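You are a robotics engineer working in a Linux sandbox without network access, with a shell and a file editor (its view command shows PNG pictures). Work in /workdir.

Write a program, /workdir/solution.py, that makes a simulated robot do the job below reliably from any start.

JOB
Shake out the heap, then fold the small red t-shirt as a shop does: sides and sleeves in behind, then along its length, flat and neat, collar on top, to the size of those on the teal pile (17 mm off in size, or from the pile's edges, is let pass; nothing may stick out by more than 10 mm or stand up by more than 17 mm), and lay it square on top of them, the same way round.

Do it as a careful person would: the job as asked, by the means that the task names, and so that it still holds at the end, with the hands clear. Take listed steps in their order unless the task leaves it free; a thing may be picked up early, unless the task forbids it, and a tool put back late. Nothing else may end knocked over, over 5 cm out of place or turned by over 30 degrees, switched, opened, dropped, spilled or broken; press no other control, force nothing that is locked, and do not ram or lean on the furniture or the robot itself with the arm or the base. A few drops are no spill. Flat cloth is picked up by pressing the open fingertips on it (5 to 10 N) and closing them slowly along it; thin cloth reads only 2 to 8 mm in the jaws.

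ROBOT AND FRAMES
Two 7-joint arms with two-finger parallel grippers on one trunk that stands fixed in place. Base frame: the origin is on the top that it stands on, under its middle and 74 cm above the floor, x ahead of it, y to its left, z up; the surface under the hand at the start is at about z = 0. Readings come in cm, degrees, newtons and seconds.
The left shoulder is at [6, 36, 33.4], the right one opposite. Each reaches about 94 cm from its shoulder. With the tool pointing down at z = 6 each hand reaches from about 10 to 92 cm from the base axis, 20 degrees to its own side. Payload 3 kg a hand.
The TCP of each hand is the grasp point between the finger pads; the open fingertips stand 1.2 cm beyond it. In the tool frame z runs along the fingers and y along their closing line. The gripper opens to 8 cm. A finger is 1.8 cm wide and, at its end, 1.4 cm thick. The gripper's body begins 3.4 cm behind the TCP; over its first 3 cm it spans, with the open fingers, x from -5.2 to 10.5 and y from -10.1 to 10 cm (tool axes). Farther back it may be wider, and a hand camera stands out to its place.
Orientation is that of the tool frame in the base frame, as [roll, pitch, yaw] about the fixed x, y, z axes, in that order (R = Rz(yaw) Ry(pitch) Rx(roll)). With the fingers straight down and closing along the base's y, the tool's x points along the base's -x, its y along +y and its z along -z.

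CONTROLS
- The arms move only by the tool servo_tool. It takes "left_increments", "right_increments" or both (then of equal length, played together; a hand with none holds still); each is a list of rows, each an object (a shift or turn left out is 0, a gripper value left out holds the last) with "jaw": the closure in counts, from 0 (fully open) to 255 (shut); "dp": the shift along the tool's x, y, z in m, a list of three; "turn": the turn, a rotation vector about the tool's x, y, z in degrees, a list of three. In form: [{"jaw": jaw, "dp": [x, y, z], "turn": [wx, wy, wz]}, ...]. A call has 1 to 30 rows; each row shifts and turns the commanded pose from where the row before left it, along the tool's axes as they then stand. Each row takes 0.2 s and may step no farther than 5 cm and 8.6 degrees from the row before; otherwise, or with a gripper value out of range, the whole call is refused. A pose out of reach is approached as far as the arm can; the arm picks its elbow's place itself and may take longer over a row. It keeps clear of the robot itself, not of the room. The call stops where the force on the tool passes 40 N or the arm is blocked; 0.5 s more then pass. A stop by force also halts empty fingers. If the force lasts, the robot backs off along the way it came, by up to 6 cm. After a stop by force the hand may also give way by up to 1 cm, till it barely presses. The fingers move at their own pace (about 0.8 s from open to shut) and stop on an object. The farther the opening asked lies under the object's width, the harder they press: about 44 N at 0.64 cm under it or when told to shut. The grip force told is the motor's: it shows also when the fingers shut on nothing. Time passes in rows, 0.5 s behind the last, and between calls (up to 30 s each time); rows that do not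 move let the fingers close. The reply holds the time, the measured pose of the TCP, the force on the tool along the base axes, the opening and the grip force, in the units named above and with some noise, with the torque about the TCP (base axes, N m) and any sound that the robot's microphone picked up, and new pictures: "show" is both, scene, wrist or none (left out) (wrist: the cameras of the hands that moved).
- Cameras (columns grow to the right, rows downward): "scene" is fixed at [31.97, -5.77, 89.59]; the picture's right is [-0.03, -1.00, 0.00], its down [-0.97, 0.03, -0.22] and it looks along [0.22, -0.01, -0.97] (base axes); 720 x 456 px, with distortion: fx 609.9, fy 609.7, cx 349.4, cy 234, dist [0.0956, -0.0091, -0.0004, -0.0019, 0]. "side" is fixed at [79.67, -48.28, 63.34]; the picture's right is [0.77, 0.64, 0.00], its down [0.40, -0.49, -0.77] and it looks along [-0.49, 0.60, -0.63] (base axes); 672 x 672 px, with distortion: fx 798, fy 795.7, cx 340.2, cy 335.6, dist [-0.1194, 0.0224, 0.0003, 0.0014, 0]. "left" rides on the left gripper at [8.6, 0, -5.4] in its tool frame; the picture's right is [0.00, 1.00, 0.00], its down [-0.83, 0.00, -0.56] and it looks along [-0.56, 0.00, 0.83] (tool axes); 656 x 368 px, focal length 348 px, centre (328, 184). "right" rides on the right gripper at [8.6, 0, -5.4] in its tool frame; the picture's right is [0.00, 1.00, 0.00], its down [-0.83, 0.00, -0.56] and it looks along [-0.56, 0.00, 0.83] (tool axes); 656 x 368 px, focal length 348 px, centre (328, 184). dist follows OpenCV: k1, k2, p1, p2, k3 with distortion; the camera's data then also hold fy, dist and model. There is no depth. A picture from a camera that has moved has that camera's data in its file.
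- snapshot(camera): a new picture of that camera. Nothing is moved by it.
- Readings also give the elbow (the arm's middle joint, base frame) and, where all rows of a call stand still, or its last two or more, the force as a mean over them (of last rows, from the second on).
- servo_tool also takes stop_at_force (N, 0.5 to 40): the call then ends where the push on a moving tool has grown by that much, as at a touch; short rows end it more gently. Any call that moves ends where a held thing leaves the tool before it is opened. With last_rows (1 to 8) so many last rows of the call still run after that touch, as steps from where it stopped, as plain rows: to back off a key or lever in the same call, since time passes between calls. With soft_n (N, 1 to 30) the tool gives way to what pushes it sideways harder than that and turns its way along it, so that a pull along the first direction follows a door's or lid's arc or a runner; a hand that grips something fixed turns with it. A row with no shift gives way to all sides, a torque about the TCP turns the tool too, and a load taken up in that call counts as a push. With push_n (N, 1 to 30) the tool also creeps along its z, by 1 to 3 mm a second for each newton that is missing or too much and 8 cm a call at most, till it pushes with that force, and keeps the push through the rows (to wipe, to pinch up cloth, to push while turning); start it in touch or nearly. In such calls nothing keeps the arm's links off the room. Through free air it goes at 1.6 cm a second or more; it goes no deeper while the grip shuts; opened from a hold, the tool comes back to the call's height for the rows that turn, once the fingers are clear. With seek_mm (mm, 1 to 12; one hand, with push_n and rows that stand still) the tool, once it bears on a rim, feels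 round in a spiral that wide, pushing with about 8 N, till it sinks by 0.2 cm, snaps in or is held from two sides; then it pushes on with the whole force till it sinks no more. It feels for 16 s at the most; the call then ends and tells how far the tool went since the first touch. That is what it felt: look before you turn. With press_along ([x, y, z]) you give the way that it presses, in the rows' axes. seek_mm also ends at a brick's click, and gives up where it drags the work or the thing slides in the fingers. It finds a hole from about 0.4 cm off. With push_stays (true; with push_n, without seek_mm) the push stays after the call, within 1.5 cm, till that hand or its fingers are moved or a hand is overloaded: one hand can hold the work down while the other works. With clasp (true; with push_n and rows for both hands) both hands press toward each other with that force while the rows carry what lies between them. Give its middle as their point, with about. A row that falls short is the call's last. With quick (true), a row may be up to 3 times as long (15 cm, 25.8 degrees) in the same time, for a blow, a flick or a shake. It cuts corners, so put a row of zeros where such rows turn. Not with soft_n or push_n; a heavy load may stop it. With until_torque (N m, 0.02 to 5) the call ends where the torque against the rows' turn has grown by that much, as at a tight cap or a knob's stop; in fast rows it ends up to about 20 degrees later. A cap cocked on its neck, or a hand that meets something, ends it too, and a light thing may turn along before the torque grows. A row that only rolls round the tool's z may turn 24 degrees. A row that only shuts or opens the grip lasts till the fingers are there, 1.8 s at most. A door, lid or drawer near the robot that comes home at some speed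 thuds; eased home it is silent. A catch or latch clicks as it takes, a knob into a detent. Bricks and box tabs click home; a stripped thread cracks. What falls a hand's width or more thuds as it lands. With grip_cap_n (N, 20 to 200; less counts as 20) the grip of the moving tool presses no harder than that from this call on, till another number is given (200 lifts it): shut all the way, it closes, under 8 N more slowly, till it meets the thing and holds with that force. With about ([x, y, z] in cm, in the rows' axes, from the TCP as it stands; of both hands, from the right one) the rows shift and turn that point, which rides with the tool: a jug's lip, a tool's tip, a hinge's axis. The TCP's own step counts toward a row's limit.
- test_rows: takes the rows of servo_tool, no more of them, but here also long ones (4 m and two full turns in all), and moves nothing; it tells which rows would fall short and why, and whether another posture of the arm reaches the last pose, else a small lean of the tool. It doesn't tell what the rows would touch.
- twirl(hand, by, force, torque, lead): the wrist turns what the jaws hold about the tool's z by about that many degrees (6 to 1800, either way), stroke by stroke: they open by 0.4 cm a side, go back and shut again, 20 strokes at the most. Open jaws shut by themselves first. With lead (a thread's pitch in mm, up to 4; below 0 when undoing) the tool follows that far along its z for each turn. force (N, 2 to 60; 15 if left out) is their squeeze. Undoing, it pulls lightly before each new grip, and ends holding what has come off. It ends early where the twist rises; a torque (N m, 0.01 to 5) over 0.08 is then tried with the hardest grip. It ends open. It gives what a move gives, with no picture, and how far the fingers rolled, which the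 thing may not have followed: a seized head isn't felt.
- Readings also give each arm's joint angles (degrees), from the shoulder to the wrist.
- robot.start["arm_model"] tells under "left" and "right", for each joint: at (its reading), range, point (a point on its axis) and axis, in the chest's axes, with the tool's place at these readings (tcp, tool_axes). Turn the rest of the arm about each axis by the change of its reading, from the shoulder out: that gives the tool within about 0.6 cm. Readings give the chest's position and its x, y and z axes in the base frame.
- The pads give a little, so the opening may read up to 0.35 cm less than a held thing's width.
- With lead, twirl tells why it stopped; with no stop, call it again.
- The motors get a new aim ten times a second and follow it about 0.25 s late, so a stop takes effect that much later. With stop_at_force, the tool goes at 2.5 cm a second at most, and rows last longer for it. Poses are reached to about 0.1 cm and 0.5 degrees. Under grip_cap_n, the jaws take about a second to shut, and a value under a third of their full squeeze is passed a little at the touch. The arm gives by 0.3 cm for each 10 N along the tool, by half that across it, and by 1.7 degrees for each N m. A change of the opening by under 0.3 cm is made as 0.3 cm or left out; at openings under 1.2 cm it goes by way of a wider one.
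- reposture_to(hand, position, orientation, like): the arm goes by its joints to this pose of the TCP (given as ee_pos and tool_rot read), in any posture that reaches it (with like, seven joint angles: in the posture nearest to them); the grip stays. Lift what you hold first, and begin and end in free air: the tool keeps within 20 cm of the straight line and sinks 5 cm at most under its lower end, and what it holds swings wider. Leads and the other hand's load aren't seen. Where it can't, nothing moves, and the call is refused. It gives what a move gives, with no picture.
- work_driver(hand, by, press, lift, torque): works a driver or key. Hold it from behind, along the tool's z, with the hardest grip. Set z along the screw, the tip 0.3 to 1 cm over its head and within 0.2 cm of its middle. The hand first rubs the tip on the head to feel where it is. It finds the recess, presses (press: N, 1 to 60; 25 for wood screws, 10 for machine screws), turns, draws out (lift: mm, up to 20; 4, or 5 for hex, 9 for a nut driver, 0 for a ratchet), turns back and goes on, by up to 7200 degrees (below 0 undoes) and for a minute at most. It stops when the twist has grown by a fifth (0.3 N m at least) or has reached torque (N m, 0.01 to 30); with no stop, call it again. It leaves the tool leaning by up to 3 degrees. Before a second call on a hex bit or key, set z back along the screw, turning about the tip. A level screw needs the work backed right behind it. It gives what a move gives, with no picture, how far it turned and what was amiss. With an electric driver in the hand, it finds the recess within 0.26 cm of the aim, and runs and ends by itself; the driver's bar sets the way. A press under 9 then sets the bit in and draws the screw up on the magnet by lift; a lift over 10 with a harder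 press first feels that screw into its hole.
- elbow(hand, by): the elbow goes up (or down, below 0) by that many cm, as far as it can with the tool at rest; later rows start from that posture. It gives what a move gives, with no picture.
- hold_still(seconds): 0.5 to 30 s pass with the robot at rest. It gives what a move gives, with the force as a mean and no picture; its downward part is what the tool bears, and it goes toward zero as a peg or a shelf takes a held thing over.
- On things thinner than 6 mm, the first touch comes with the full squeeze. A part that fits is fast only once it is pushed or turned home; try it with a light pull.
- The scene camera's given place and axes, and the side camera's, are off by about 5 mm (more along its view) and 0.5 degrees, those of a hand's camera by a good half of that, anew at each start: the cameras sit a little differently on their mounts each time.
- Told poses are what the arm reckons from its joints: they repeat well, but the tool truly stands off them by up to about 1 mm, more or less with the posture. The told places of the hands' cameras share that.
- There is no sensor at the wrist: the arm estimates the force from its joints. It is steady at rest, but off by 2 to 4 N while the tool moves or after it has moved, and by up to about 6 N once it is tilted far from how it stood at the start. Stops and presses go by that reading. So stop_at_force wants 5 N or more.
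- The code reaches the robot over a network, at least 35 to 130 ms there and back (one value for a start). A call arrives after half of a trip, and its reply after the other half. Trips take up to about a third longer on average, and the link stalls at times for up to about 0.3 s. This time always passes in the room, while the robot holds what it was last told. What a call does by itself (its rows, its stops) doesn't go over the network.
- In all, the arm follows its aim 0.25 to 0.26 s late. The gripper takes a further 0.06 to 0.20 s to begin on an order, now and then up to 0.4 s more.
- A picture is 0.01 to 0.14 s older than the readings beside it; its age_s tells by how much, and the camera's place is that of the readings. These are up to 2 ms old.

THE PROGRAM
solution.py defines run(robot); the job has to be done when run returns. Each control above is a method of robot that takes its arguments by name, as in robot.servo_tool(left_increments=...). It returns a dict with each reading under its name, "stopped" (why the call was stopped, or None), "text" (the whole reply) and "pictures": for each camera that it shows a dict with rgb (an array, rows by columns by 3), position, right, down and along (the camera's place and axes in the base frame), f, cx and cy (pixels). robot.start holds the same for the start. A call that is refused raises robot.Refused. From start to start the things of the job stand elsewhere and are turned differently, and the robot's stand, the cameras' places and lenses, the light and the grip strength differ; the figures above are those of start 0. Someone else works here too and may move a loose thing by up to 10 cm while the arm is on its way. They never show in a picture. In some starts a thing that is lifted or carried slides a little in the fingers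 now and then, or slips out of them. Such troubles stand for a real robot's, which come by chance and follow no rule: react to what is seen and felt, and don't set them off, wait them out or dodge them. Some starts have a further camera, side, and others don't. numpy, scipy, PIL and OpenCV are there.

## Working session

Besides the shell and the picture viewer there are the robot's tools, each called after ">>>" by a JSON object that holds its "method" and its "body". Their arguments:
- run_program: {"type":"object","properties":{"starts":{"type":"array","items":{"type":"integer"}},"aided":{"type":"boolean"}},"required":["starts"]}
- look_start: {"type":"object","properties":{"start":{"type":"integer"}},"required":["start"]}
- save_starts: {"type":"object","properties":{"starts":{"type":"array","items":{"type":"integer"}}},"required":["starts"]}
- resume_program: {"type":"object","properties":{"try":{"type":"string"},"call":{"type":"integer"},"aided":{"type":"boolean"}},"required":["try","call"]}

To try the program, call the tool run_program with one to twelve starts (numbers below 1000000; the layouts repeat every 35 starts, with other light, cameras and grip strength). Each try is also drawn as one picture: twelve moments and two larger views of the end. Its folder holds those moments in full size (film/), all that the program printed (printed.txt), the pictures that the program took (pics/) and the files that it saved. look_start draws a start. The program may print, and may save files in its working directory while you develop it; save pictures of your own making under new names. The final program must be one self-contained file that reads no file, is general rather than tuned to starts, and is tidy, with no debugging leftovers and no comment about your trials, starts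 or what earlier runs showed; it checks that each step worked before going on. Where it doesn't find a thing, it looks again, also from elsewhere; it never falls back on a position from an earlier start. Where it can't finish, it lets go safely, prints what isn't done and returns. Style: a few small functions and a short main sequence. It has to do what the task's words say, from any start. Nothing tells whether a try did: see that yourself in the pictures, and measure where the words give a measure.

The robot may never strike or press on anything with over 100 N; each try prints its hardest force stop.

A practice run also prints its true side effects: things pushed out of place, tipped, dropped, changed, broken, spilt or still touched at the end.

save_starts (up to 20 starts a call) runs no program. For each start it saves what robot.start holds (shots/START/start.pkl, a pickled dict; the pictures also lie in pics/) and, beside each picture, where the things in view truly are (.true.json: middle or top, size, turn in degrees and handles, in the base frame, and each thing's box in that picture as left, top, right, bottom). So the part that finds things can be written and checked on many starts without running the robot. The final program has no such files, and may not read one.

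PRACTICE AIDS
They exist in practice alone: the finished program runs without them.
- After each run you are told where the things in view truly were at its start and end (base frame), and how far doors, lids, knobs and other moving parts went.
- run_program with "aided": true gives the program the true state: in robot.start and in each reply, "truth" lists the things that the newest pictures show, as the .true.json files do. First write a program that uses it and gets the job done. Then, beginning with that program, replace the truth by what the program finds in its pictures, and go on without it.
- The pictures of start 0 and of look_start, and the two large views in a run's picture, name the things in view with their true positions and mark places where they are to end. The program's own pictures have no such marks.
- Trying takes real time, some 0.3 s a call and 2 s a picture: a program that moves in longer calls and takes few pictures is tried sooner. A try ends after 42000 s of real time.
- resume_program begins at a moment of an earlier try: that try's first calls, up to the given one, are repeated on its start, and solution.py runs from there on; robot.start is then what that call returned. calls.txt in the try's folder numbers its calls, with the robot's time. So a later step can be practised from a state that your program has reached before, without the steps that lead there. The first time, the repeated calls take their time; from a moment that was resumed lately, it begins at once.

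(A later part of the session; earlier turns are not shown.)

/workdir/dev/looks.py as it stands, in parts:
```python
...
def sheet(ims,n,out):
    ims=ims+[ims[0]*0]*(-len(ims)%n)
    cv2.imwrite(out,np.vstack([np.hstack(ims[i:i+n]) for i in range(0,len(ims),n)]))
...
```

View /workdir/viz/a.jpg

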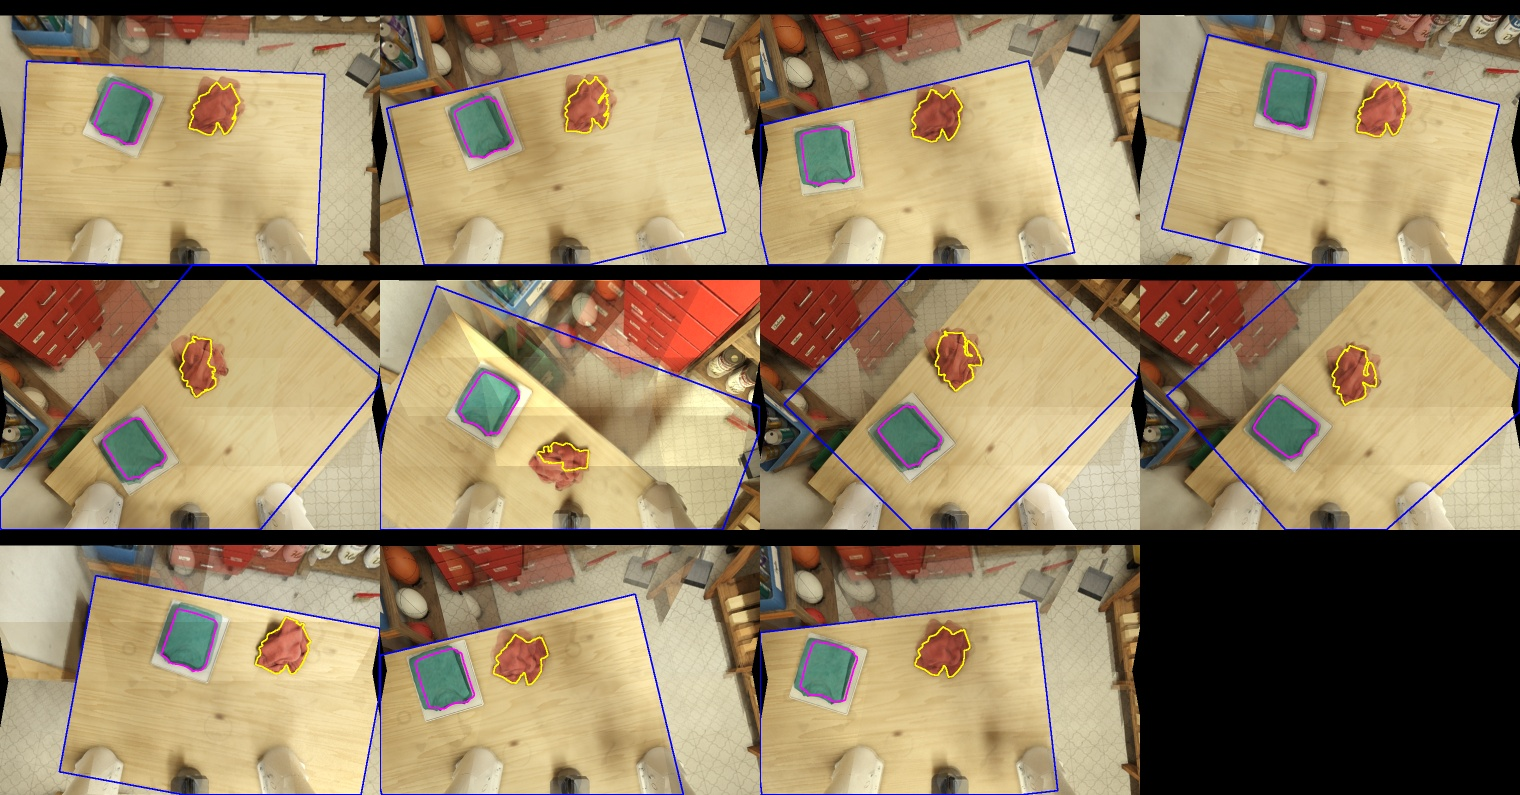

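```bash
cd /workdir; ls; ls src dev runs | head -100; cat src/a_head.py src/b_maps.py
```

```text
dev
pics
runs
shots
solution.py
src
start0
viz
dev:
base0.py
base1.py
geo.py
looks.py
sheet0.py
sheet1.py
starts.py
t1.py
t2.py
table0.npy
table1.npy
table10.npy
table13.npy
table16.npy
table18.npy
table19.npy
table27.npy
table3.npy
table34.npy
table5.npy

runs:
002_start1
004_start0
005_start0
005_start17
005_start25
005_start28
006_start0
006_start11
006_start17
006_start2
006_start21
006_start22
006_start23
006_start25
006_start26
006_start28
006_start7
006_start9
007_start0
007_start1
007_start10
007_start13
007_start16
007_start18
007_start19
007_start27
007_start3
007_start34
007_start4
007_start5

src:
a_head.py
b_maps.py
"""Shake out a red t-shirt, fold it as a shop does and lay it on the teal pile.

Lengths are in cm and angles in degrees, in the robot's base frame. The shirt's own
coordinates are u (across, from the middle) and v (from the hem toward the collar).
"""
from collections import namedtuple

import cv2
import numpy as np
from scipy.optimize import minimize
from scipy.spatial.transform import Rotation

HANDS = ("left", "right")
SIDE = {"left": 1, "right": -1}


class Trouble(Exception):
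    """A step did not come out as it should."""


# ---------------------------------------------------------------- plane geometry

def norm(v):
    return np.linalg.norm(v, axis=-1)


def unit(v):
    v = np.asarray(v, float)
    return v / np.maximum(norm(v), 1e-9)[..., None]


def heading(v):
    return np.degrees(np.arctan2(v[..., 1], v[..., 0]))


def direction(angle):
    return np.stack([np.cos(np.radians(angle)), np.sin(np.radians(angle))], -1)


def wrap(angle, middle=0, period=360):
    return (angle - middle + period / 2) % period - period / 2 + middle


class Frame(namedtuple("Frame", "origin angle")):
    """Coordinates on the table: v runs along `angle` and u to the left of it."""

    def at(self, uv):
        uv = np.asarray(uv, float)
        return self.origin + uv[..., :1] * direction(self.angle + 90) + uv[..., 1:] * direction(self.angle)

    def local(self, xy):
        return (xy - self.origin) @ direction(np.array([self.angle + 90, self.angle])).T


def trace(corners, step=1.0):
    """Evenly spaced points along a polyline."""
    corners = np.asarray(corners, float)
    run = np.r_[0, np.cumsum(norm(np.diff(corners, axis=0)))]
    at = np.linspace(0, run[-1], max(int(round(run[-1] / step)), 1) + 1)
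    return np.stack([np.interp(at, run, column) for column in corners.T], -1)


# ---------------------------------------------------------------- pictures as maps of the table

CELL = 0.2
MAP_ORIGIN = np.array([-6.0, -76.0])
MAP_XY = MAP_ORIGIN + CELL * np.stack(np.mgrid[:530, :760], -1)
FINGER_ROW = 272  # below this row a hand camera sees its own fingers


def sample(picture, xy, z):
    """Colours that a hand camera saw at the points xy of height z, and whether it saw them."""
    ray = np.concatenate([xy, np.full(xy.shape[:-1] + (1,), z)], -1) - picture["position"]
    depth = np.maximum(ray @ picture["along"], 1e-3)
    column = picture["f"] * (ray @ picture["right"]) / depth + picture["cx"]
    row = picture["f"] * (ray @ picture["down"]) / depth + picture["cy"]
    seen = (column > 1) & (column < picture["rgb"].shape[1] - 2) & (row > 1) & (row < FINGER_ROW)
    colours = cv2.remap(picture["rgb"].astype(np.float32), column.astype(np.float32), row.astype(np.float32),
                        cv2.INTER_LINEAR, borderMode=cv2.BORDER_REPLICATE)
    return colours + 1e-3, seen


def lookup(layer, xy):
    """A map's values at the points xy."""
    index = np.clip(np.rint((xy - MAP_ORIGIN) / CELL).astype(int), 0, np.array(layer.shape) - 1)
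    return layer[index[..., 0], index[..., 1]]


def opened(mask, size):
    disc = cv2.getStructuringElement(cv2.MORPH_ELLIPSE, (int(size / CELL) | 1,) * 2)
    return cv2.morphologyEx(mask.astype(np.uint8), cv2.MORPH_OPEN, disc) > 0


def depth_in(mask):
    """Distance from a mask's edge: positive inside, negative outside."""
    inside, outside = (cv2.distanceTransform(np.pad(m, 1, constant_values=rim).astype(np.uint8), cv2.DIST_L2, 5)
                       for m, rim in ((mask, False), (~mask, True)))
    return CELL * np.where(mask, inside[1:-1, 1:-1] - 0.5, 0.5 - outside[1:-1, 1:-1])


def largest(mask, convex=False):
    """The largest patch of a mask, with its holes filled."""
    contours, _ = cv2.findContours(mask.astype(np.uint8), cv2.RETR_EXTERNAL, cv2.CHAIN_APPROX_NONE)
    patch = np.zeros(mask.shape, np.uint8)
    if contours:
        contour = max(contours, key=cv2.contourArea)
        cv2.fillPoly(patch, [cv2.convexHull(contour) if convex else contour], 1)
    return patch > 0


def tints(colours):
    """Log ratios red to green and green to blue, which shadows hardly change."""
    return np.log(colours[..., 0] / colours[..., 1]), np.log(colours[..., 1] / colours[..., 2])


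def balanced(picture, table):
    """The picture with its colours scaled so that the table's wood in it is neutral."""
    colours, seen = sample(picture, MAP_XY[::3, ::3], 0)
    wood = colours[seen & table[::3, ::3]]
    if len(wood) < 50:
        wood = colours[seen]
    redness, yellowness = tints(wood)
    wood = wood[np.abs(redness - 0.13) < 0.27]
    if len(wood) == 0:
        raise Trouble("the table is not in view")
    wood = wood[tints(wood)[1] >= np.percentile(tints(wood)[1], 30)]
    return dict(picture, rgb=(picture["rgb"] + 4.0) / np.median(wood, axis=0))


def is_red(colours):
    redness, yellowness = tints(colours)
    return redness - 0.5 * yellowness > 0.35


def is_teal(colours):
    return tints(colours)[0] < -0.42


def agreed(pictures, test, z, xy=MAP_XY):
    """Where the test holds at height z in every picture that shows the place."""
    passed, shown = np.ones(xy.shape[:2], bool), np.zeros(xy.shape[:2], bool)
    for picture in pictures:
        colours, seen = sample(picture, xy, z)
        passed &= test(colours) | ~seen
        shown |= seen
    return passed & shown


def best_span(places, weights):
    """The interval of places, to the nearest half cm, whose weights have the greatest sum."""
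    sums = np.r_[0, np.cumsum(np.bincount(np.rint(2 * (places - places.min())).astype(int), weights))]
    end = np.argmax(sums - np.minimum.accumulate(sums))
    return places.min() - 0.25 + np.array([np.argmin(sums[:end + 1]), end]) / 2


def best_rectangle(votes):
    """Mask of the rectangle that gathers the most votes."""
    xy, weights = MAP_XY[::4, ::4].reshape(-1, 2), votes[::4, ::4].ravel()
    found = []
    for angle in np.arange(0.5, 90):
        frame = Frame(np.zeros(2), angle)
        uv, spans = frame.local(xy), np.zeros((2, 2))
        within = weights > -np.inf
        for axis in (0, 1) * 3:
            spans[axis] = best_span(uv[:, axis], np.where(within, weights, 0) + 0.5 * (not spans.any()))
            within = (uv[:, axis] > spans[axis, 0]) & (uv[:, axis] < spans[axis, 1])
        found.append((weights[((uv > spans[:, 0]) & (uv < spans[:, 1])).all(1)].sum(), frame, spans))
    _, frame, spans = max(found, key=lambda entry: entry[0])
    uv = frame.local(MAP_XY)
    return ((uv > spans[:, 0]) & (uv < spans[:, 1])).all(-1)


def find_table(pictures):
    """The table's top, from pictures that run from near the robot outward."""
    votes, shown = np.zeros(MAP_XY.shape[:2]), np.zeros(MAP_XY.shape[:2])
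    for picture in pictures:
        colours, seen = sample(balanced(picture, (votes > 0) | (norm(MAP_XY - (18, 0)) < 12)), MAP_XY, 0)
        colours = cv2.blur(colours, (5, 5))
        redness, yellowness = tints(colours)
        woody = (np.abs(redness) < 0.12) & (np.abs(yellowness - 0.03) < 0.17) & (colours[..., 1] > 0.5)
        votes += seen * np.where(woody, 1, -1)
        shown += seen
    return best_rectangle(np.where(shown > 0, votes / np.maximum(shown, 1), -0.05))
```

```bash
cd /workdir; cat dev/base1.py dev/geo.py dev/looks.py dev/t2.py; cat solution.py | tail -80
```

```text
import numpy as np, cv2, time, pickle, json
from scipy.spatial.transform import Rotation
HANDS=('left','right')
SIDE={'left':1,'right':-1}
def unit(v):
    v=np.asarray(v,float); return v/max(np.linalg.norm(v),1e-9)
def heading(v): return np.degrees(np.arctan2(v[1],v[0]))
def along(a): return np.array([np.cos(np.radians(a)),np.sin(np.radians(a))])
def wrap(a,mid=0,period=360): return (a-mid+period/2)%period-period/2+mid
def turn_of(pose): return Rotation.from_euler('ZY',[pose[3],180-pose[4]],degrees=True)
def pose(xy,z,yaw,lean=0): return np.array([xy[0],xy[1],z,yaw,lean],float)
def counts(gap): return int(round(255*(1-gap/8)))
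LOG=open('log.txt','w')
def log(*a): print(*a,file=LOG,flush=True)
class Rig:
    def __init__(s,robot): s.robot=robot; s.now=robot.start; s.n=0; s.looks=0
    def pos(s,h): return np.array(s.now[h+'_ee_pos'])
    def rot(s,h): return Rotation.from_euler('xyz',s.now[h+'_tool_rot'],degrees=True)
    def gap(s,h): return s.now[h+'_finger_gap']
    def force(s,h): return np.array(s.now[h+'_force'])
    def pose(s,h):
        m=s.rot(h).as_matrix(); yaw=wrap(heading(m[:,1])-90,-80*SIDE[h])
        return pose(s.pos(h),s.pos(h)[2],yaw,np.degrees(np.arctan2(m[:2,2]@along(yaw),-m[2,2])))
    def call(s,**kw):
        t=time.time(); r=s.now=s.robot.servo_tool(**kw); s.n+=1
        log(f"#{s.n} real {time.time()-t:.0f} clk {r['clock']}",*[f"{h[0]} {np.round(s.pose(h),2).tolist()} F{r[h+'_force']} g{r[h+'_finger_gap']}" for h in HANDS],str(r['stopped'])[:80],[k for k in kw if 'incr' not in k])
    def play(s,paths,jaws=None,**kw):
        rows={}
        for h,path in paths.items():
            p,R=s.pos(h),s.rot(h); rows[h]=[]
            for i,q in enumerate(path):
                Q=turn_of(q)
                row=dict(dp=(R.inv().apply(q[:3]-p)/100).tolist(),turn=(R.inv()*Q).as_rotvec(degrees=True).tolist())
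                if jaws and i in jaws: row['jaw']=counts(jaws[i])
                rows[h].append(row); p,R=q[:3],Q
        for i in range(0,len(path),30):
            s.call(**{h+'_increments':r[i:i+30] for h,r in rows.items()},**kw)
            if s.now['stopped']: break
    def go(s,*legs,speed=4.8,gap=None,**kw):
        hands=list(legs[0]); last={h:s.pose(h) for h in hands}; paths={h:[] for h in hands}
        for leg in legs:
            n=max(max(np.linalg.norm((leg[h]-last[h])[:3])/speed,np.linalg.norm((leg[h]-last[h])[3:])/(23 if kw.get('quick') else 7.8),1) for h in hands)
            for h in hands:
                paths[h]+=list(np.linspace(last[h],leg[h],int(np.ceil(n))+1)[1:]); last[h]=leg[h]
        s.play(paths,None if gap is None else {0:gap},**kw)
    def shifted(s,hands,dz=0,dxy=(0,0)): return {h:s.pose(h)+[dxy[0],dxy[1],dz,0,0] for h in hands}
    def snap(s,c):
        r=s.robot.snapshot(camera=c); s.n+=1
        if 'truth' in r: s.truth=r['truth']
        return r['pictures'][c]
def red(t): return [x for x in t if 'red' in x['name']][0]
def park(g):
    g.go({h:pose((38,SIDE[h]*48),42,-60*SIDE[h]) for h in HANDS},gap=8)
def look(g,tag):
    park(g)
    pics=[g.snap('scene')]; t=red(g.truth)
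    pickle.dump(dict(pics=pics,truth=t,tag=tag,n=g.n),open(f'look{g.looks:02d}.pkl','wb')); g.looks+=1
    log('LOOK',tag,t); print(tag,g.n,t['lies_open'])
    return t
def pinch(g,spots,opening=3.5,force=7):
    """spots: hand -> (xy, yaw)"""
    hs=list(spots)
    g.go({h:pose(p,25,y) for h,(p,y) in spots.items()},{h:pose(p,2.6,y) for h,(p,y) in spots.items()},gap=opening)
    rows=[{}]*5+[dict(jaw=counts(x),dp=[0,0,0.00002]) for x in np.linspace(opening,0,4)[1:]]+[{}]*3
    g.call(**{h+'_increments':[dict(r) or dict(dp=[0,0,0]) for r in rows] for h in hs},push_n=force)
def pair(mid,d,half,z):
    """two hands across the laying direction d"""
    u=np.array([-d[1],d[0]]); u=u if u[1]>0 else -u
    return {h:pose(mid+SIDE[h]*half*u,z,wrap(heading(-SIDE[h]*u),-90*SIDE[h])) for h in HANDS}
def grab2(g,a,b,inset=0.8,opening=3.5):
    if a[1]<b[1]: a,b=b,a
    u=unit(a-b)
    pinch(g,{'left':(a-inset*u,wrap(heading(-u),-90)),'right':(b+inset*u,wrap(heading(u),90))},opening)
def stretch(g,mid,d,z,h0,h1):
    g.go(pair(mid,d,h0,z))
    g.go(pair(mid,d,h1,z),speed=0.5,stop_at_force=5)
    return np.linalg.norm(g.pos('left')-g.pos('right'))/2
def shake(g,hands,v,n=2):
    base=g.shifted(hands); v=np.array([*v,0,0],float)
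    g.play({h:[base[h]+k*v for k in [1,-1]*n+[0,0]] for h in hands},quick=True)
def release(g,hands,dxy=(0,0)):
    g.play({h:[g.pose(h)+[0,0,0.01*k,0,0] for k in (1,2,3)]+[g.pose(h)+[dxy[0]*k/2,dxy[1]*k/2,z,0,0] for k,z in ((1,0.5),(2,2),(2,6),(2,10),(2,14))] for h in hands},{0:3})
def layout(robot):
    return int(np.argmin([np.linalg.norm(np.array(p)-robot.start['left_ee_pos']) for p in STARTS]))
import numpy as np, cv2
def project(cam, P):
    d=np.asarray(P,float)-np.asarray(cam['position'],float)
    z=d@np.asarray(cam['along']); zz=np.where(z>1e-3,z,1e-3)
    x=d@np.asarray(cam['right'])/zz; y=d@np.asarray(cam['down'])/zz
    r2=x*x+y*y
    if cam.get('dist') is not None:
        k1,k2,p1,p2,k3=cam['dist']
        g=1+k1*r2+k2*r2**2+k3*r2**3
        x,y=x*g+2*p1*x*y+p2*(r2+2*x*x), y*g+p1*(r2+2*y*y)+2*p2*x*y
    u=cam['f']*x+cam['cx']; v=cam.get('fy',cam['f'])*y+cam['cy']
    bad=(z<=1e-3)|(r2>1.6)
    return np.where(bad,-1e4,u),np.where(bad,-1e4,v)
def ortho(cam,z=0,x0=-15,x1=90,y0=-75,y1=75,s=3):
    X,Y=np.meshgrid(np.arange(x1,x0,-1/s),np.arange(y1,y0,-1/s),indexing='ij')
    u,v=project(cam,np.stack([X,Y,X*0+z],-1))
    return cv2.remap(cam['rgb'],u.astype(np.float32),v.astype(np.float32),cv2.INTER_LINEAR)
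import pickle, cv2, numpy as np, sys, glob
sys.path.insert(0,'dev')
from geo import *
def tile(f,S=4.5,x0=5,x1=78,y0=-52,y1=22):
    d=pickle.load(open(f,'rb'))
    im=ortho(d['pics'][0],0.5,x0,x1,y0,y1,S)[:,:,::-1].copy()
    t=d['truth']
    for i,c in enumerate(t['own_corners']+[t['neck']]):
        cv2.circle(im,(int((y1-c[1])*S),int((x1-c[0])*S)),3,[(255,0,0),(255,255,0),(0,255,0),(0,255,255),(255,255,255)][i],-1)
    cv2.putText(im,f.split('/')[1][:3]+'/'+f.split('start')[1].replace('look','').replace('.pkl','')+' '+d['tag']+f" {t['lies_open']}",(3,14),0,0.45,(0,0,0),1)
    return im
def sheet(ims,n,out):
    ims=ims+[ims[0]*0]*(-len(ims)%n)
    cv2.imwrite(out,np.vstack([np.hstack(ims[i:i+n]) for i in range(0,len(ims),n)]))
if __name__=='__main__':
    fs=[f for s in sys.argv[2:] for f in sorted(glob.glob(f'runs/{sys.argv[1]}_start{s}/look*.pkl'))]
    sheet([tile(f) for f in fs],6,'viz/a.jpg')
import pickle, cv2, numpy as np, sys, time
sys.path.insert(0,'dev')
from looks import sheet
exec(open('src/a_head.py').read()+open('src/b_maps.py').read())
ims=[]
for s in [0,1,3,5,10,13,16,18,19,27,34]:
    d=pickle.load(open(f'runs/007_start{s}/survey.pkl','rb'))
    V=d['views'][:6][::-1]
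    t=time.time(); T=find_table(V); t=time.time()-t
    V=[balanced(v,T) for v in V]
    acc=np.zeros(MAP_XY.shape[:2]+(3,)); n=np.zeros(MAP_XY.shape[:2])+1e-6
    for v in V:
        c,seen=sample(v,MAP_XY,0); acc+=c*seen[...,None]*[200,175,120]; n+=seen
    im=np.clip(acc/n[...,None],0,255).astype(np.uint8)[:,:,::-1].copy()
    R=largest(opened(agreed(V,is_red,0.3)&(depth_in(T)>-3),0.6)); G=largest(opened(agreed(V,is_teal,3)&T,1))
    for m,c in ((T,(255,0,0)),(R,(0,255,255)),(G,(255,0,255))):
        cv2.drawContours(im,cv2.findContours(m.astype(np.uint8),0,1)[0],-1,c,2)
    ims.append(cv2.resize(im[::-1,::-1],None,fx=0.5,fy=0.5,interpolation=cv2.INTER_AREA))
    np.save(f'dev/table{s}.npy',T)
    print(s,round(t,1),end='; ')
sheet(ims,4,'viz/a.jpg')
        for i in range(0,len(path),30):
            s.call(**{h+'_increments':r[i:i+30] for h,r in rows.items()},**kw)
            if s.now['stopped']: break
    def go(s,*legs,speed=4.8,gap=None,**kw):
        hands=list(legs[0]); last={h:s.pose(h) for h in hands}; paths={h:[] for h in hands}
        for leg in legs:
            n=max(max(np.linalg.norm((leg[h]-last[h])[:3])/speed,np.linalg.norm((leg[h]-last[h])[3:])/(23 if kw.get('quick') else 7.8),1) for h in hands)
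            for h in hands:
                paths[h]+=list(np.linspace(last[h],leg[h],int(np.ceil(n))+1)[1:]); last[h]=leg[h]
        s.play(paths,None if gap is None else {0:gap},**kw)
    def shifted(s,hands,dz=0,dxy=(0,0)): return {h:s.pose(h)+[dxy[0],dxy[1],dz,0,0] for h in hands}
    def snap(s,c):
        r=s.robot.snapshot(camera=c); s.n+=1
        if 'truth' in r: s.truth=r['truth']
        return r['pictures'][c]
def red(t): return [x for x in t if 'red' in x['name']][0]
def park(g):
    g.go({h:pose((38,SIDE[h]*48),42,-60*SIDE[h]) for h in HANDS},gap=8)
def look(g,tag):
    park(g)
    pics=[g.snap('scene')]; t=red(g.truth)
    pickle.dump(dict(pics=pics,truth=t,tag=tag,n=g.n),open(f'look{g.looks:02d}.pkl','wb')); g.looks+=1
    log('LOOK',tag,t); print(tag,g.n,t['lies_open'])
    return t
def pinch(g,spots,opening=3.5,force=7):
    """spots: hand -> (xy, yaw)"""
    hs=list(spots)
    g.go({h:pose(p,25,y) for h,(p,y) in spots.items()},{h:pose(p,2.6,y) for h,(p,y) in spots.items()},gap=opening)
    rows=[{}]*5+[dict(jaw=counts(x),dp=[0,0,0.00002]) for x in np.linspace(opening,0,4)[1:]]+[{}]*3
    g.call(**{h+'_increments':[dict(r) or dict(dp=[0,0,0]) for r in rows] for h in hs},push_n=force)
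def pair(mid,d,half,z):
    """two hands across the laying direction d"""
    u=np.array([-d[1],d[0]]); u=u if u[1]>0 else -u
    return {h:pose(mid+SIDE[h]*half*u,z,wrap(heading(-SIDE[h]*u),-90*SIDE[h])) for h in HANDS}
def grab2(g,a,b,inset=0.8,opening=3.5):
    if a[1]<b[1]: a,b=b,a
    u=unit(a-b)
    pinch(g,{'left':(a-inset*u,wrap(heading(-u),-90)),'right':(b+inset*u,wrap(heading(u),90))},opening)
def stretch(g,mid,d,z,h0,h1):
    g.go(pair(mid,d,h0,z))
    g.go(pair(mid,d,h1,z),speed=0.5,stop_at_force=5)
    return np.linalg.norm(g.pos('left')-g.pos('right'))/2
def shake(g,hands,v,n=2):
    base=g.shifted(hands); v=np.array([*v,0,0],float)
    g.play({h:[base[h]+k*v for k in [1,-1]*n+[0,0]] for h in hands},quick=True)
def release(g,hands,dxy=(0,0)):
    g.play({h:[g.pose(h)+[0,0,0.01*k,0,0] for k in (1,2,3)]+[g.pose(h)+[dxy[0]*k/2,dxy[1]*k/2,z,0,0] for k,z in ((1,0.5),(2,2),(2,6),(2,10),(2,14))] for h in hands},{0:3})
def layout(robot):
    return int(np.argmin([np.linalg.norm(np.array(p)-robot.start['left_ee_pos']) for p in STARTS]))
STARTS=[[53.81, 17.38, 26.58], [47.89, 21.71, 34.38], [61.13, 12.02, 29.22], [52.52, 29.35, 29.38], [59.61, 36.02, 26.43], [55.18, 1.96, 33.26], [58.68, 9.76, 30.94], [59.1, 12.89, 32.13], [60.47, 16.28, 27.1], [55.49, 7.3, 29.61], [61.41, 16.01, 30.69], [52.48, 19.89, 34.9], [61.2, 18.55, 26.89], [52.78, 29.15, 34.91], [54.67, 10.17, 31.36], [52.85, 20.14, 26.21], [56.18, 22.86, 28.38], [64.2, 13.96, 34.66], [58.85, 18.55, 37.12], [53.96, -7.44, 34.23], [58.0, 21.92, 30.03], [57.43, 9.89, 30.38], [56.12, 25.34, 30.05], [65.95, 8.42, 27.01], [55.69, 5.53, 28.37], [66.51, 21.49, 33.46], [66.36, 12.55, 31.66], [45.98, 39.32, 35.6], [65.23, 15.39, 37.16], [47.97, 26.76, 32.22], [54.32, -3.71, 31.09], [57.2, 31.26, 34.05], [57.8, 11.9, 34.82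], [55.77, 4.68, 33.38], [48.06, 36.91, 28.75]]
def run(robot):
    g=Rig(robot); k=layout(robot); views=[]
    for lean in (0,-23,-45):
        g.go({h:pose((42,SIDE[h]*20),48,0,lean) for h in HANDS})
        views+=[g.snap(h) for h in HANDS]
    T=[x for x in g.truth+robot.start['truth'] if 'teal' in x['name']]
    g.go({h:pose((42,SIDE[h]*20),48,0,0) for h in HANDS})
    T+=[x for x in (g.snap('left'),g.truth)[1] if 'teal' in x['name']]
    c=np.array(T[0]['centre'][:2])
    g.go({'right':pose((38,-48),42,0),'left':g.pose('left')})
    for d in (-10,10):
        g.go({'left':pose(c+[3,d],36,0,-27)}); views.append(g.snap('left'))
    pickle.dump(dict(views=views,truth=g.truth+T,start=robot.start['truth']),open('survey.pkl','wb'))
    if k==0:
        park(g)
        g.go({'right':pose((45,-15),20,90)})
        def test(h,qs):
            p,R=g.pos(h),g.rot(h); rows=[]
            for q in qs:
                Q=turn_of(q); rows.append(dict(dp=(R.inv().apply(q[:3]-p)/100).tolist(),turn=(R.inv()*Q).as_rotvec(degrees=True).tolist())); p,R=q[:3],Q
            t=time.time(); r=robot.test_rows(**{h+'_increments':rows}); log('TEST',[np.round(q).tolist() for q in qs[:1]+qs[-1:]],round(time.time()-t,1),r['text'] if 'text' in r else r, list(r))
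        for z in (1.5,12,25,45):
            test('right',[pose((6+r*0.8,-36+r*0.6),z,90) for r in range(36,12,-2)])
        for lean in (0,20,40,60):
            test('right',[pose((6+r*0.6,-36+r*0.8),27,53,lean) for r in range(76,98,2)])
        test('right',[pose((x,0),2,90) for x in range(30,2,-2)])
        test('right',[pose((38,y),42,90) for y in range(10,46,3)])
        for r in (30,26,22,18):
            g.go({'right':pose((6+r*0.8,-36+r*0.6),8,90)}); log(g.now['text'])
        g.go({'right':pose((45,-15),20,90)}); log(g.now['text'])
```

View /workdir/start0/pics/000_scene.png

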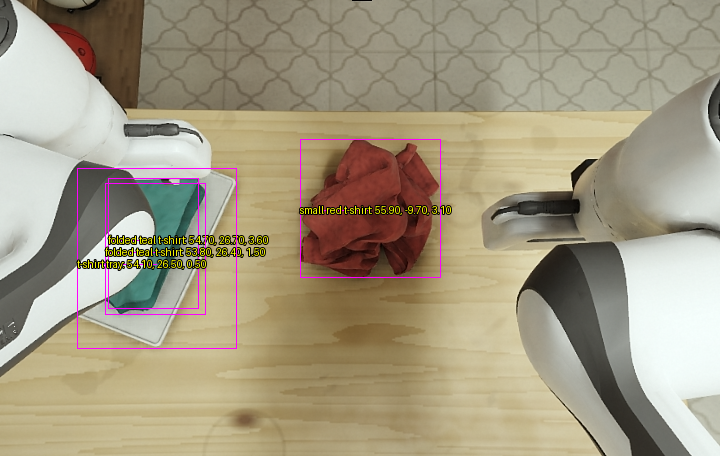

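```bash
cd /workdir; cat > dev/t3.py <<'E'
import pickle, cv2, numpy as np, sys
sys.path.insert(0,'dev')
from looks import sheet
ims=[]
for s in [0,1,10,13,16,18]:
    d=pickle.load(open(f'runs/007_start{s}/survey.pkl','rb'))
    for v in d['views'][:6]:
        ims.append(cv2.resize(v['rgb'][:,:,::-1],None,fx=0.45,fy=0.45,interpolation=cv2.INTER_AREA))
sheet(ims,6,'viz/a.jpg')
E
python dev/t3.py
```

```text
(no output)
```

View /workdir/viz/a.jpg

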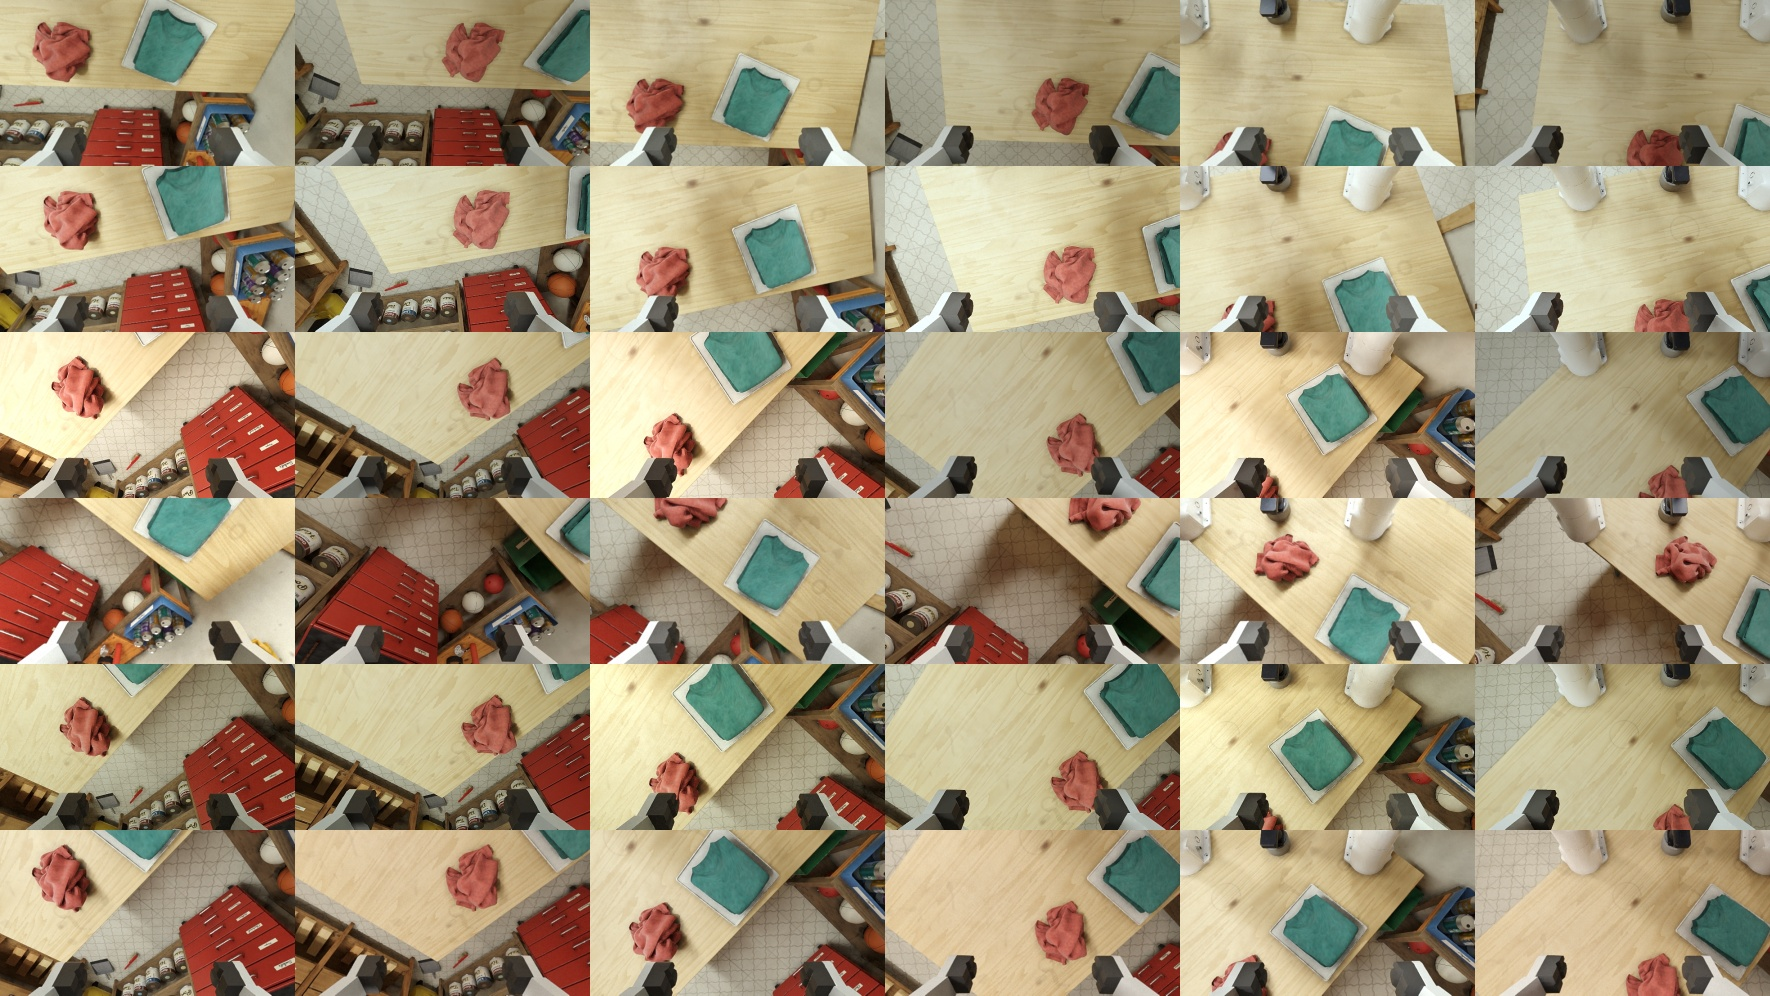

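```bash
cd /workdir; python - <<'E'
import pickle,json
d=pickle.load(open('shots/0/start.pkl','rb'))
print(json.dumps(d['arm_model']['left'],default=str)[:1500])
E
grep -h "TEST" runs/007_start0/log.txt | cut -c1-420; ls runs/006_start0 runs/006_start0/film | head -50; cat shots/0/pics/*scene.true.json | head -c 1500
```

```text
{"at": [15.19, -1.22, 6.1, 130.42, 0.19, 50.83, 21.22], "range": [[-164.0, 164.0], [-99.0, 99.0], [-164.0, 164.0], [6.0, 174.0], [-164.0, 164.0], [-33.0, 179.0], [-209.0, 119.0]], "point": [[6.0, 36.0, 0.0], [6.0, 36.0, 0.0], [5.35, 36.18, 31.6], [13.03, 33.18, 31.77], [45.63, 20.52, 13.89], [45.63, 20.52, 13.89], [53.83, 17.34, 3.19]], "axis": [[0.0, 0.0, -1.0], [0.2621, 0.965, 0.0], [0.0206, -0.0056, -0.9998], [0.3631, 0.9317, 0.0023], [-0.7225, 0.28, 0.6321], [0.3612, 0.9325, -0.0002], [0.0006, 0.0, 1.0]], "slides": [false, false, false, false, false, false, false], "tcp": [53.82, 17.34, -6.81], "tool_axes": [[-1.0, -0.0008, 0.0006], [-0.0008, 1.0, 0.0], [-0.0006, 0.0, -1.0]]}
TEST [[35.0, -14.0, 2.0, 90.0, 0.0], [17.0, -28.0, 2.0, 90.0, 0.0]] 0.5 right hand would fall short: row 10, 11, 12 (row 10: the arm would meet the robot's body; short by 0.4 cm and 0.0 degrees; no clear posture reaches the last pose from here) ['stopped', 'text', 'right hand would fall short', 'truth', 'pictures']
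TEST [[35.0, -14.0, 12.0, 90.0, 0.0], [17.0, -28.0, 12.0, 90.0, 0.0]] 0.2 right hand would fall short: row 7, 8, 9, 10, 11, 12 (row 7: joint 4 at its end (1 is at the shoulder); short by 1.9 cm and 0.0 degrees; no clear posture reaches the last pose from here) ['stopped', 'text', 'right hand would fall short', 'truth', 'pictures']
TEST [[35.0, -14.0, 25.0, 90.0, 0.0], [17.0, -28.0, 25.0, 90.0, 0.0]] 0.2 right hand would fall short: row 9, 10, 11, 12 (row 9: joint 2, 4 at its end (1 is at the shoulder); short by 1.7 cm and 0.0 degrees; no clear posture reaches the last pose from here; it does with the tool turned by [-21.0, 21.0, 0.0] degrees about the base axes) ['stopped', 'text', 'right hand would fall short', 'truth', 'pictures']
TEST [[35.0, -14.0, 45.0, 90.0, 0.0], [17.0, -28.0, 45.0, 90.0, 0.0]] 0.1 every row is in reach ['stopped', 'text', 'every row is in reach', 'truth', 'pictures']
TEST [[52.0, 25.0, 27.0, 53.0, 0.0], [64.0, 41.0, 27.0, 53.0, 0.0]] 0.3 right hand would fall short: row 3, 4, 5, 6, 7, 8, 9, 10, 11 (row 3: the arm is stretched; short by 0.7 cm and 0.0 degrees; no clear posture reaches the last pose from here) ['stopped', 'text', 'right hand would fall short', 'truth', 'pictures']
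TEST [[52.0, 25.0, 27.0, 53.0, 20.0], [64.0, 41.0, 27.0, 53.0, 20.0]] 0.3 right hand would fall short: row 7, 8, 9, 10, 11 (row 7: the arm is stretched; short by 1.4 cm and 0.0 degrees; no clear posture reaches the last pose from here) ['stopped', 'text', 'right hand would fall short', 'truth', 'pictures']
TEST [[52.0, 25.0, 27.0, 53.0, 40.0], [64.0, 41.0, 27.0, 53.0, 40.0]] 0.3 right hand would fall short: row 10, 11 (row 10: the arm is stretched; short by 2.2 cm and 0.0 degrees; no clear posture reaches the last pose from here) ['stopped', 'text', 'right hand would fall short', 'truth', 'pictures']
TEST [[52.0, 25.0, 27.0, 53.0, 60.0], [64.0, 41.0, 27.0, 53.0, 60.0]] 0.3 right hand would fall short: row 11 (row 11: the arm is stretched; short by 1.9 cm and 0.0 degrees; no clear posture reaches the last pose from here) ['stopped', 'text', 'right hand would fall short', 'truth', 'pictures']
TEST [[30.0, 0.0, 2.0, 90.0, 0.0], [4.0, 0.0, 2.0, 90.0, 0.0]] 0.3 right hand would fall short: row 10, 11, 12, 13, 14 (row 10: the arm would meet the robot's body; short by 1.6 cm and 0.0 degrees; no clear posture reaches the last pose from here) ['stopped', 'text', 'right hand would fall short', 'truth', 'pictures']
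TEST [[38.0, 10.0, 42.0, 90.0, 0.0], [38.0, 43.0, 42.0, 90.0, 0.0]] 0.3 right hand would fall short: row 9, 10, 11, 12 (row 9: the arm is stretched; short by 2.7 cm and 0.0 degrees; no clear posture reaches the last pose from here) ['stopped', 'text', 'right hand would fall short', 'truth', 'pictures']
runs/006_start0:
calls.txt
film
film.png
log.txt
look00.pkl
look01.pkl
look02.pkl
pics
printed.txt
solution.py

runs/006_start0/film:
00_0s.png
01_13s.png
02_25s.png
03_26s.png
04_33s.png
05_46s.png
06_52s.png
07_64s.png
08_71s.png
09_77s.png
10_83s.png
11_83s.png
{"time_s": 0.0, "things": [{"name": "small red t-shirt", "centre": [55.9, -9.7, 3.1], "corners": [[47.3, -15.7, 0.5], [65.7, -17.5, 1.9], [64.8, -7.6, 7.4], [48.8, 0.8, 0.2]], "top_z": 10.1, "own_corners": [[59.1, -8.6, 0.8], [56.6, -7.9, 0.1], [50.1, -1.1, 0.1], [58.6, -19.7, 0.2]], "lies_open": 0.21, "neck": [51.5, -11.4, 0.2], "box": [300, 139, 440, 277]}, {"name": "folded teal t-shirt", "centre": [54.7, 26.7, 3.6], "size": [18.9, 22.9, 2.1], "yaw": 68.0, "tilt": 0, "foot_top_z": [2.6, 4.7], "box": [108, 178, 198, 308]}, {"name": "folded teal t-shirt", "centre": [53.8, 26.4, 1.5], "size": [18.9, 22.9, 2.1], "yaw": 65.0, "tilt": 0, "foot_top_z": [0.3, 2.7], "box": [105, 183, 205, 314]}, {"name": "t-shirt tray", "centre": [54.1, 26.5, 0.5], "size": [24.0, 27.0, 0.9], "yaw": 66.0, "tilt": 0, "foot_top_z": [0.0, 0.9], "box": [77, 168, 236, 348]}]}
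```

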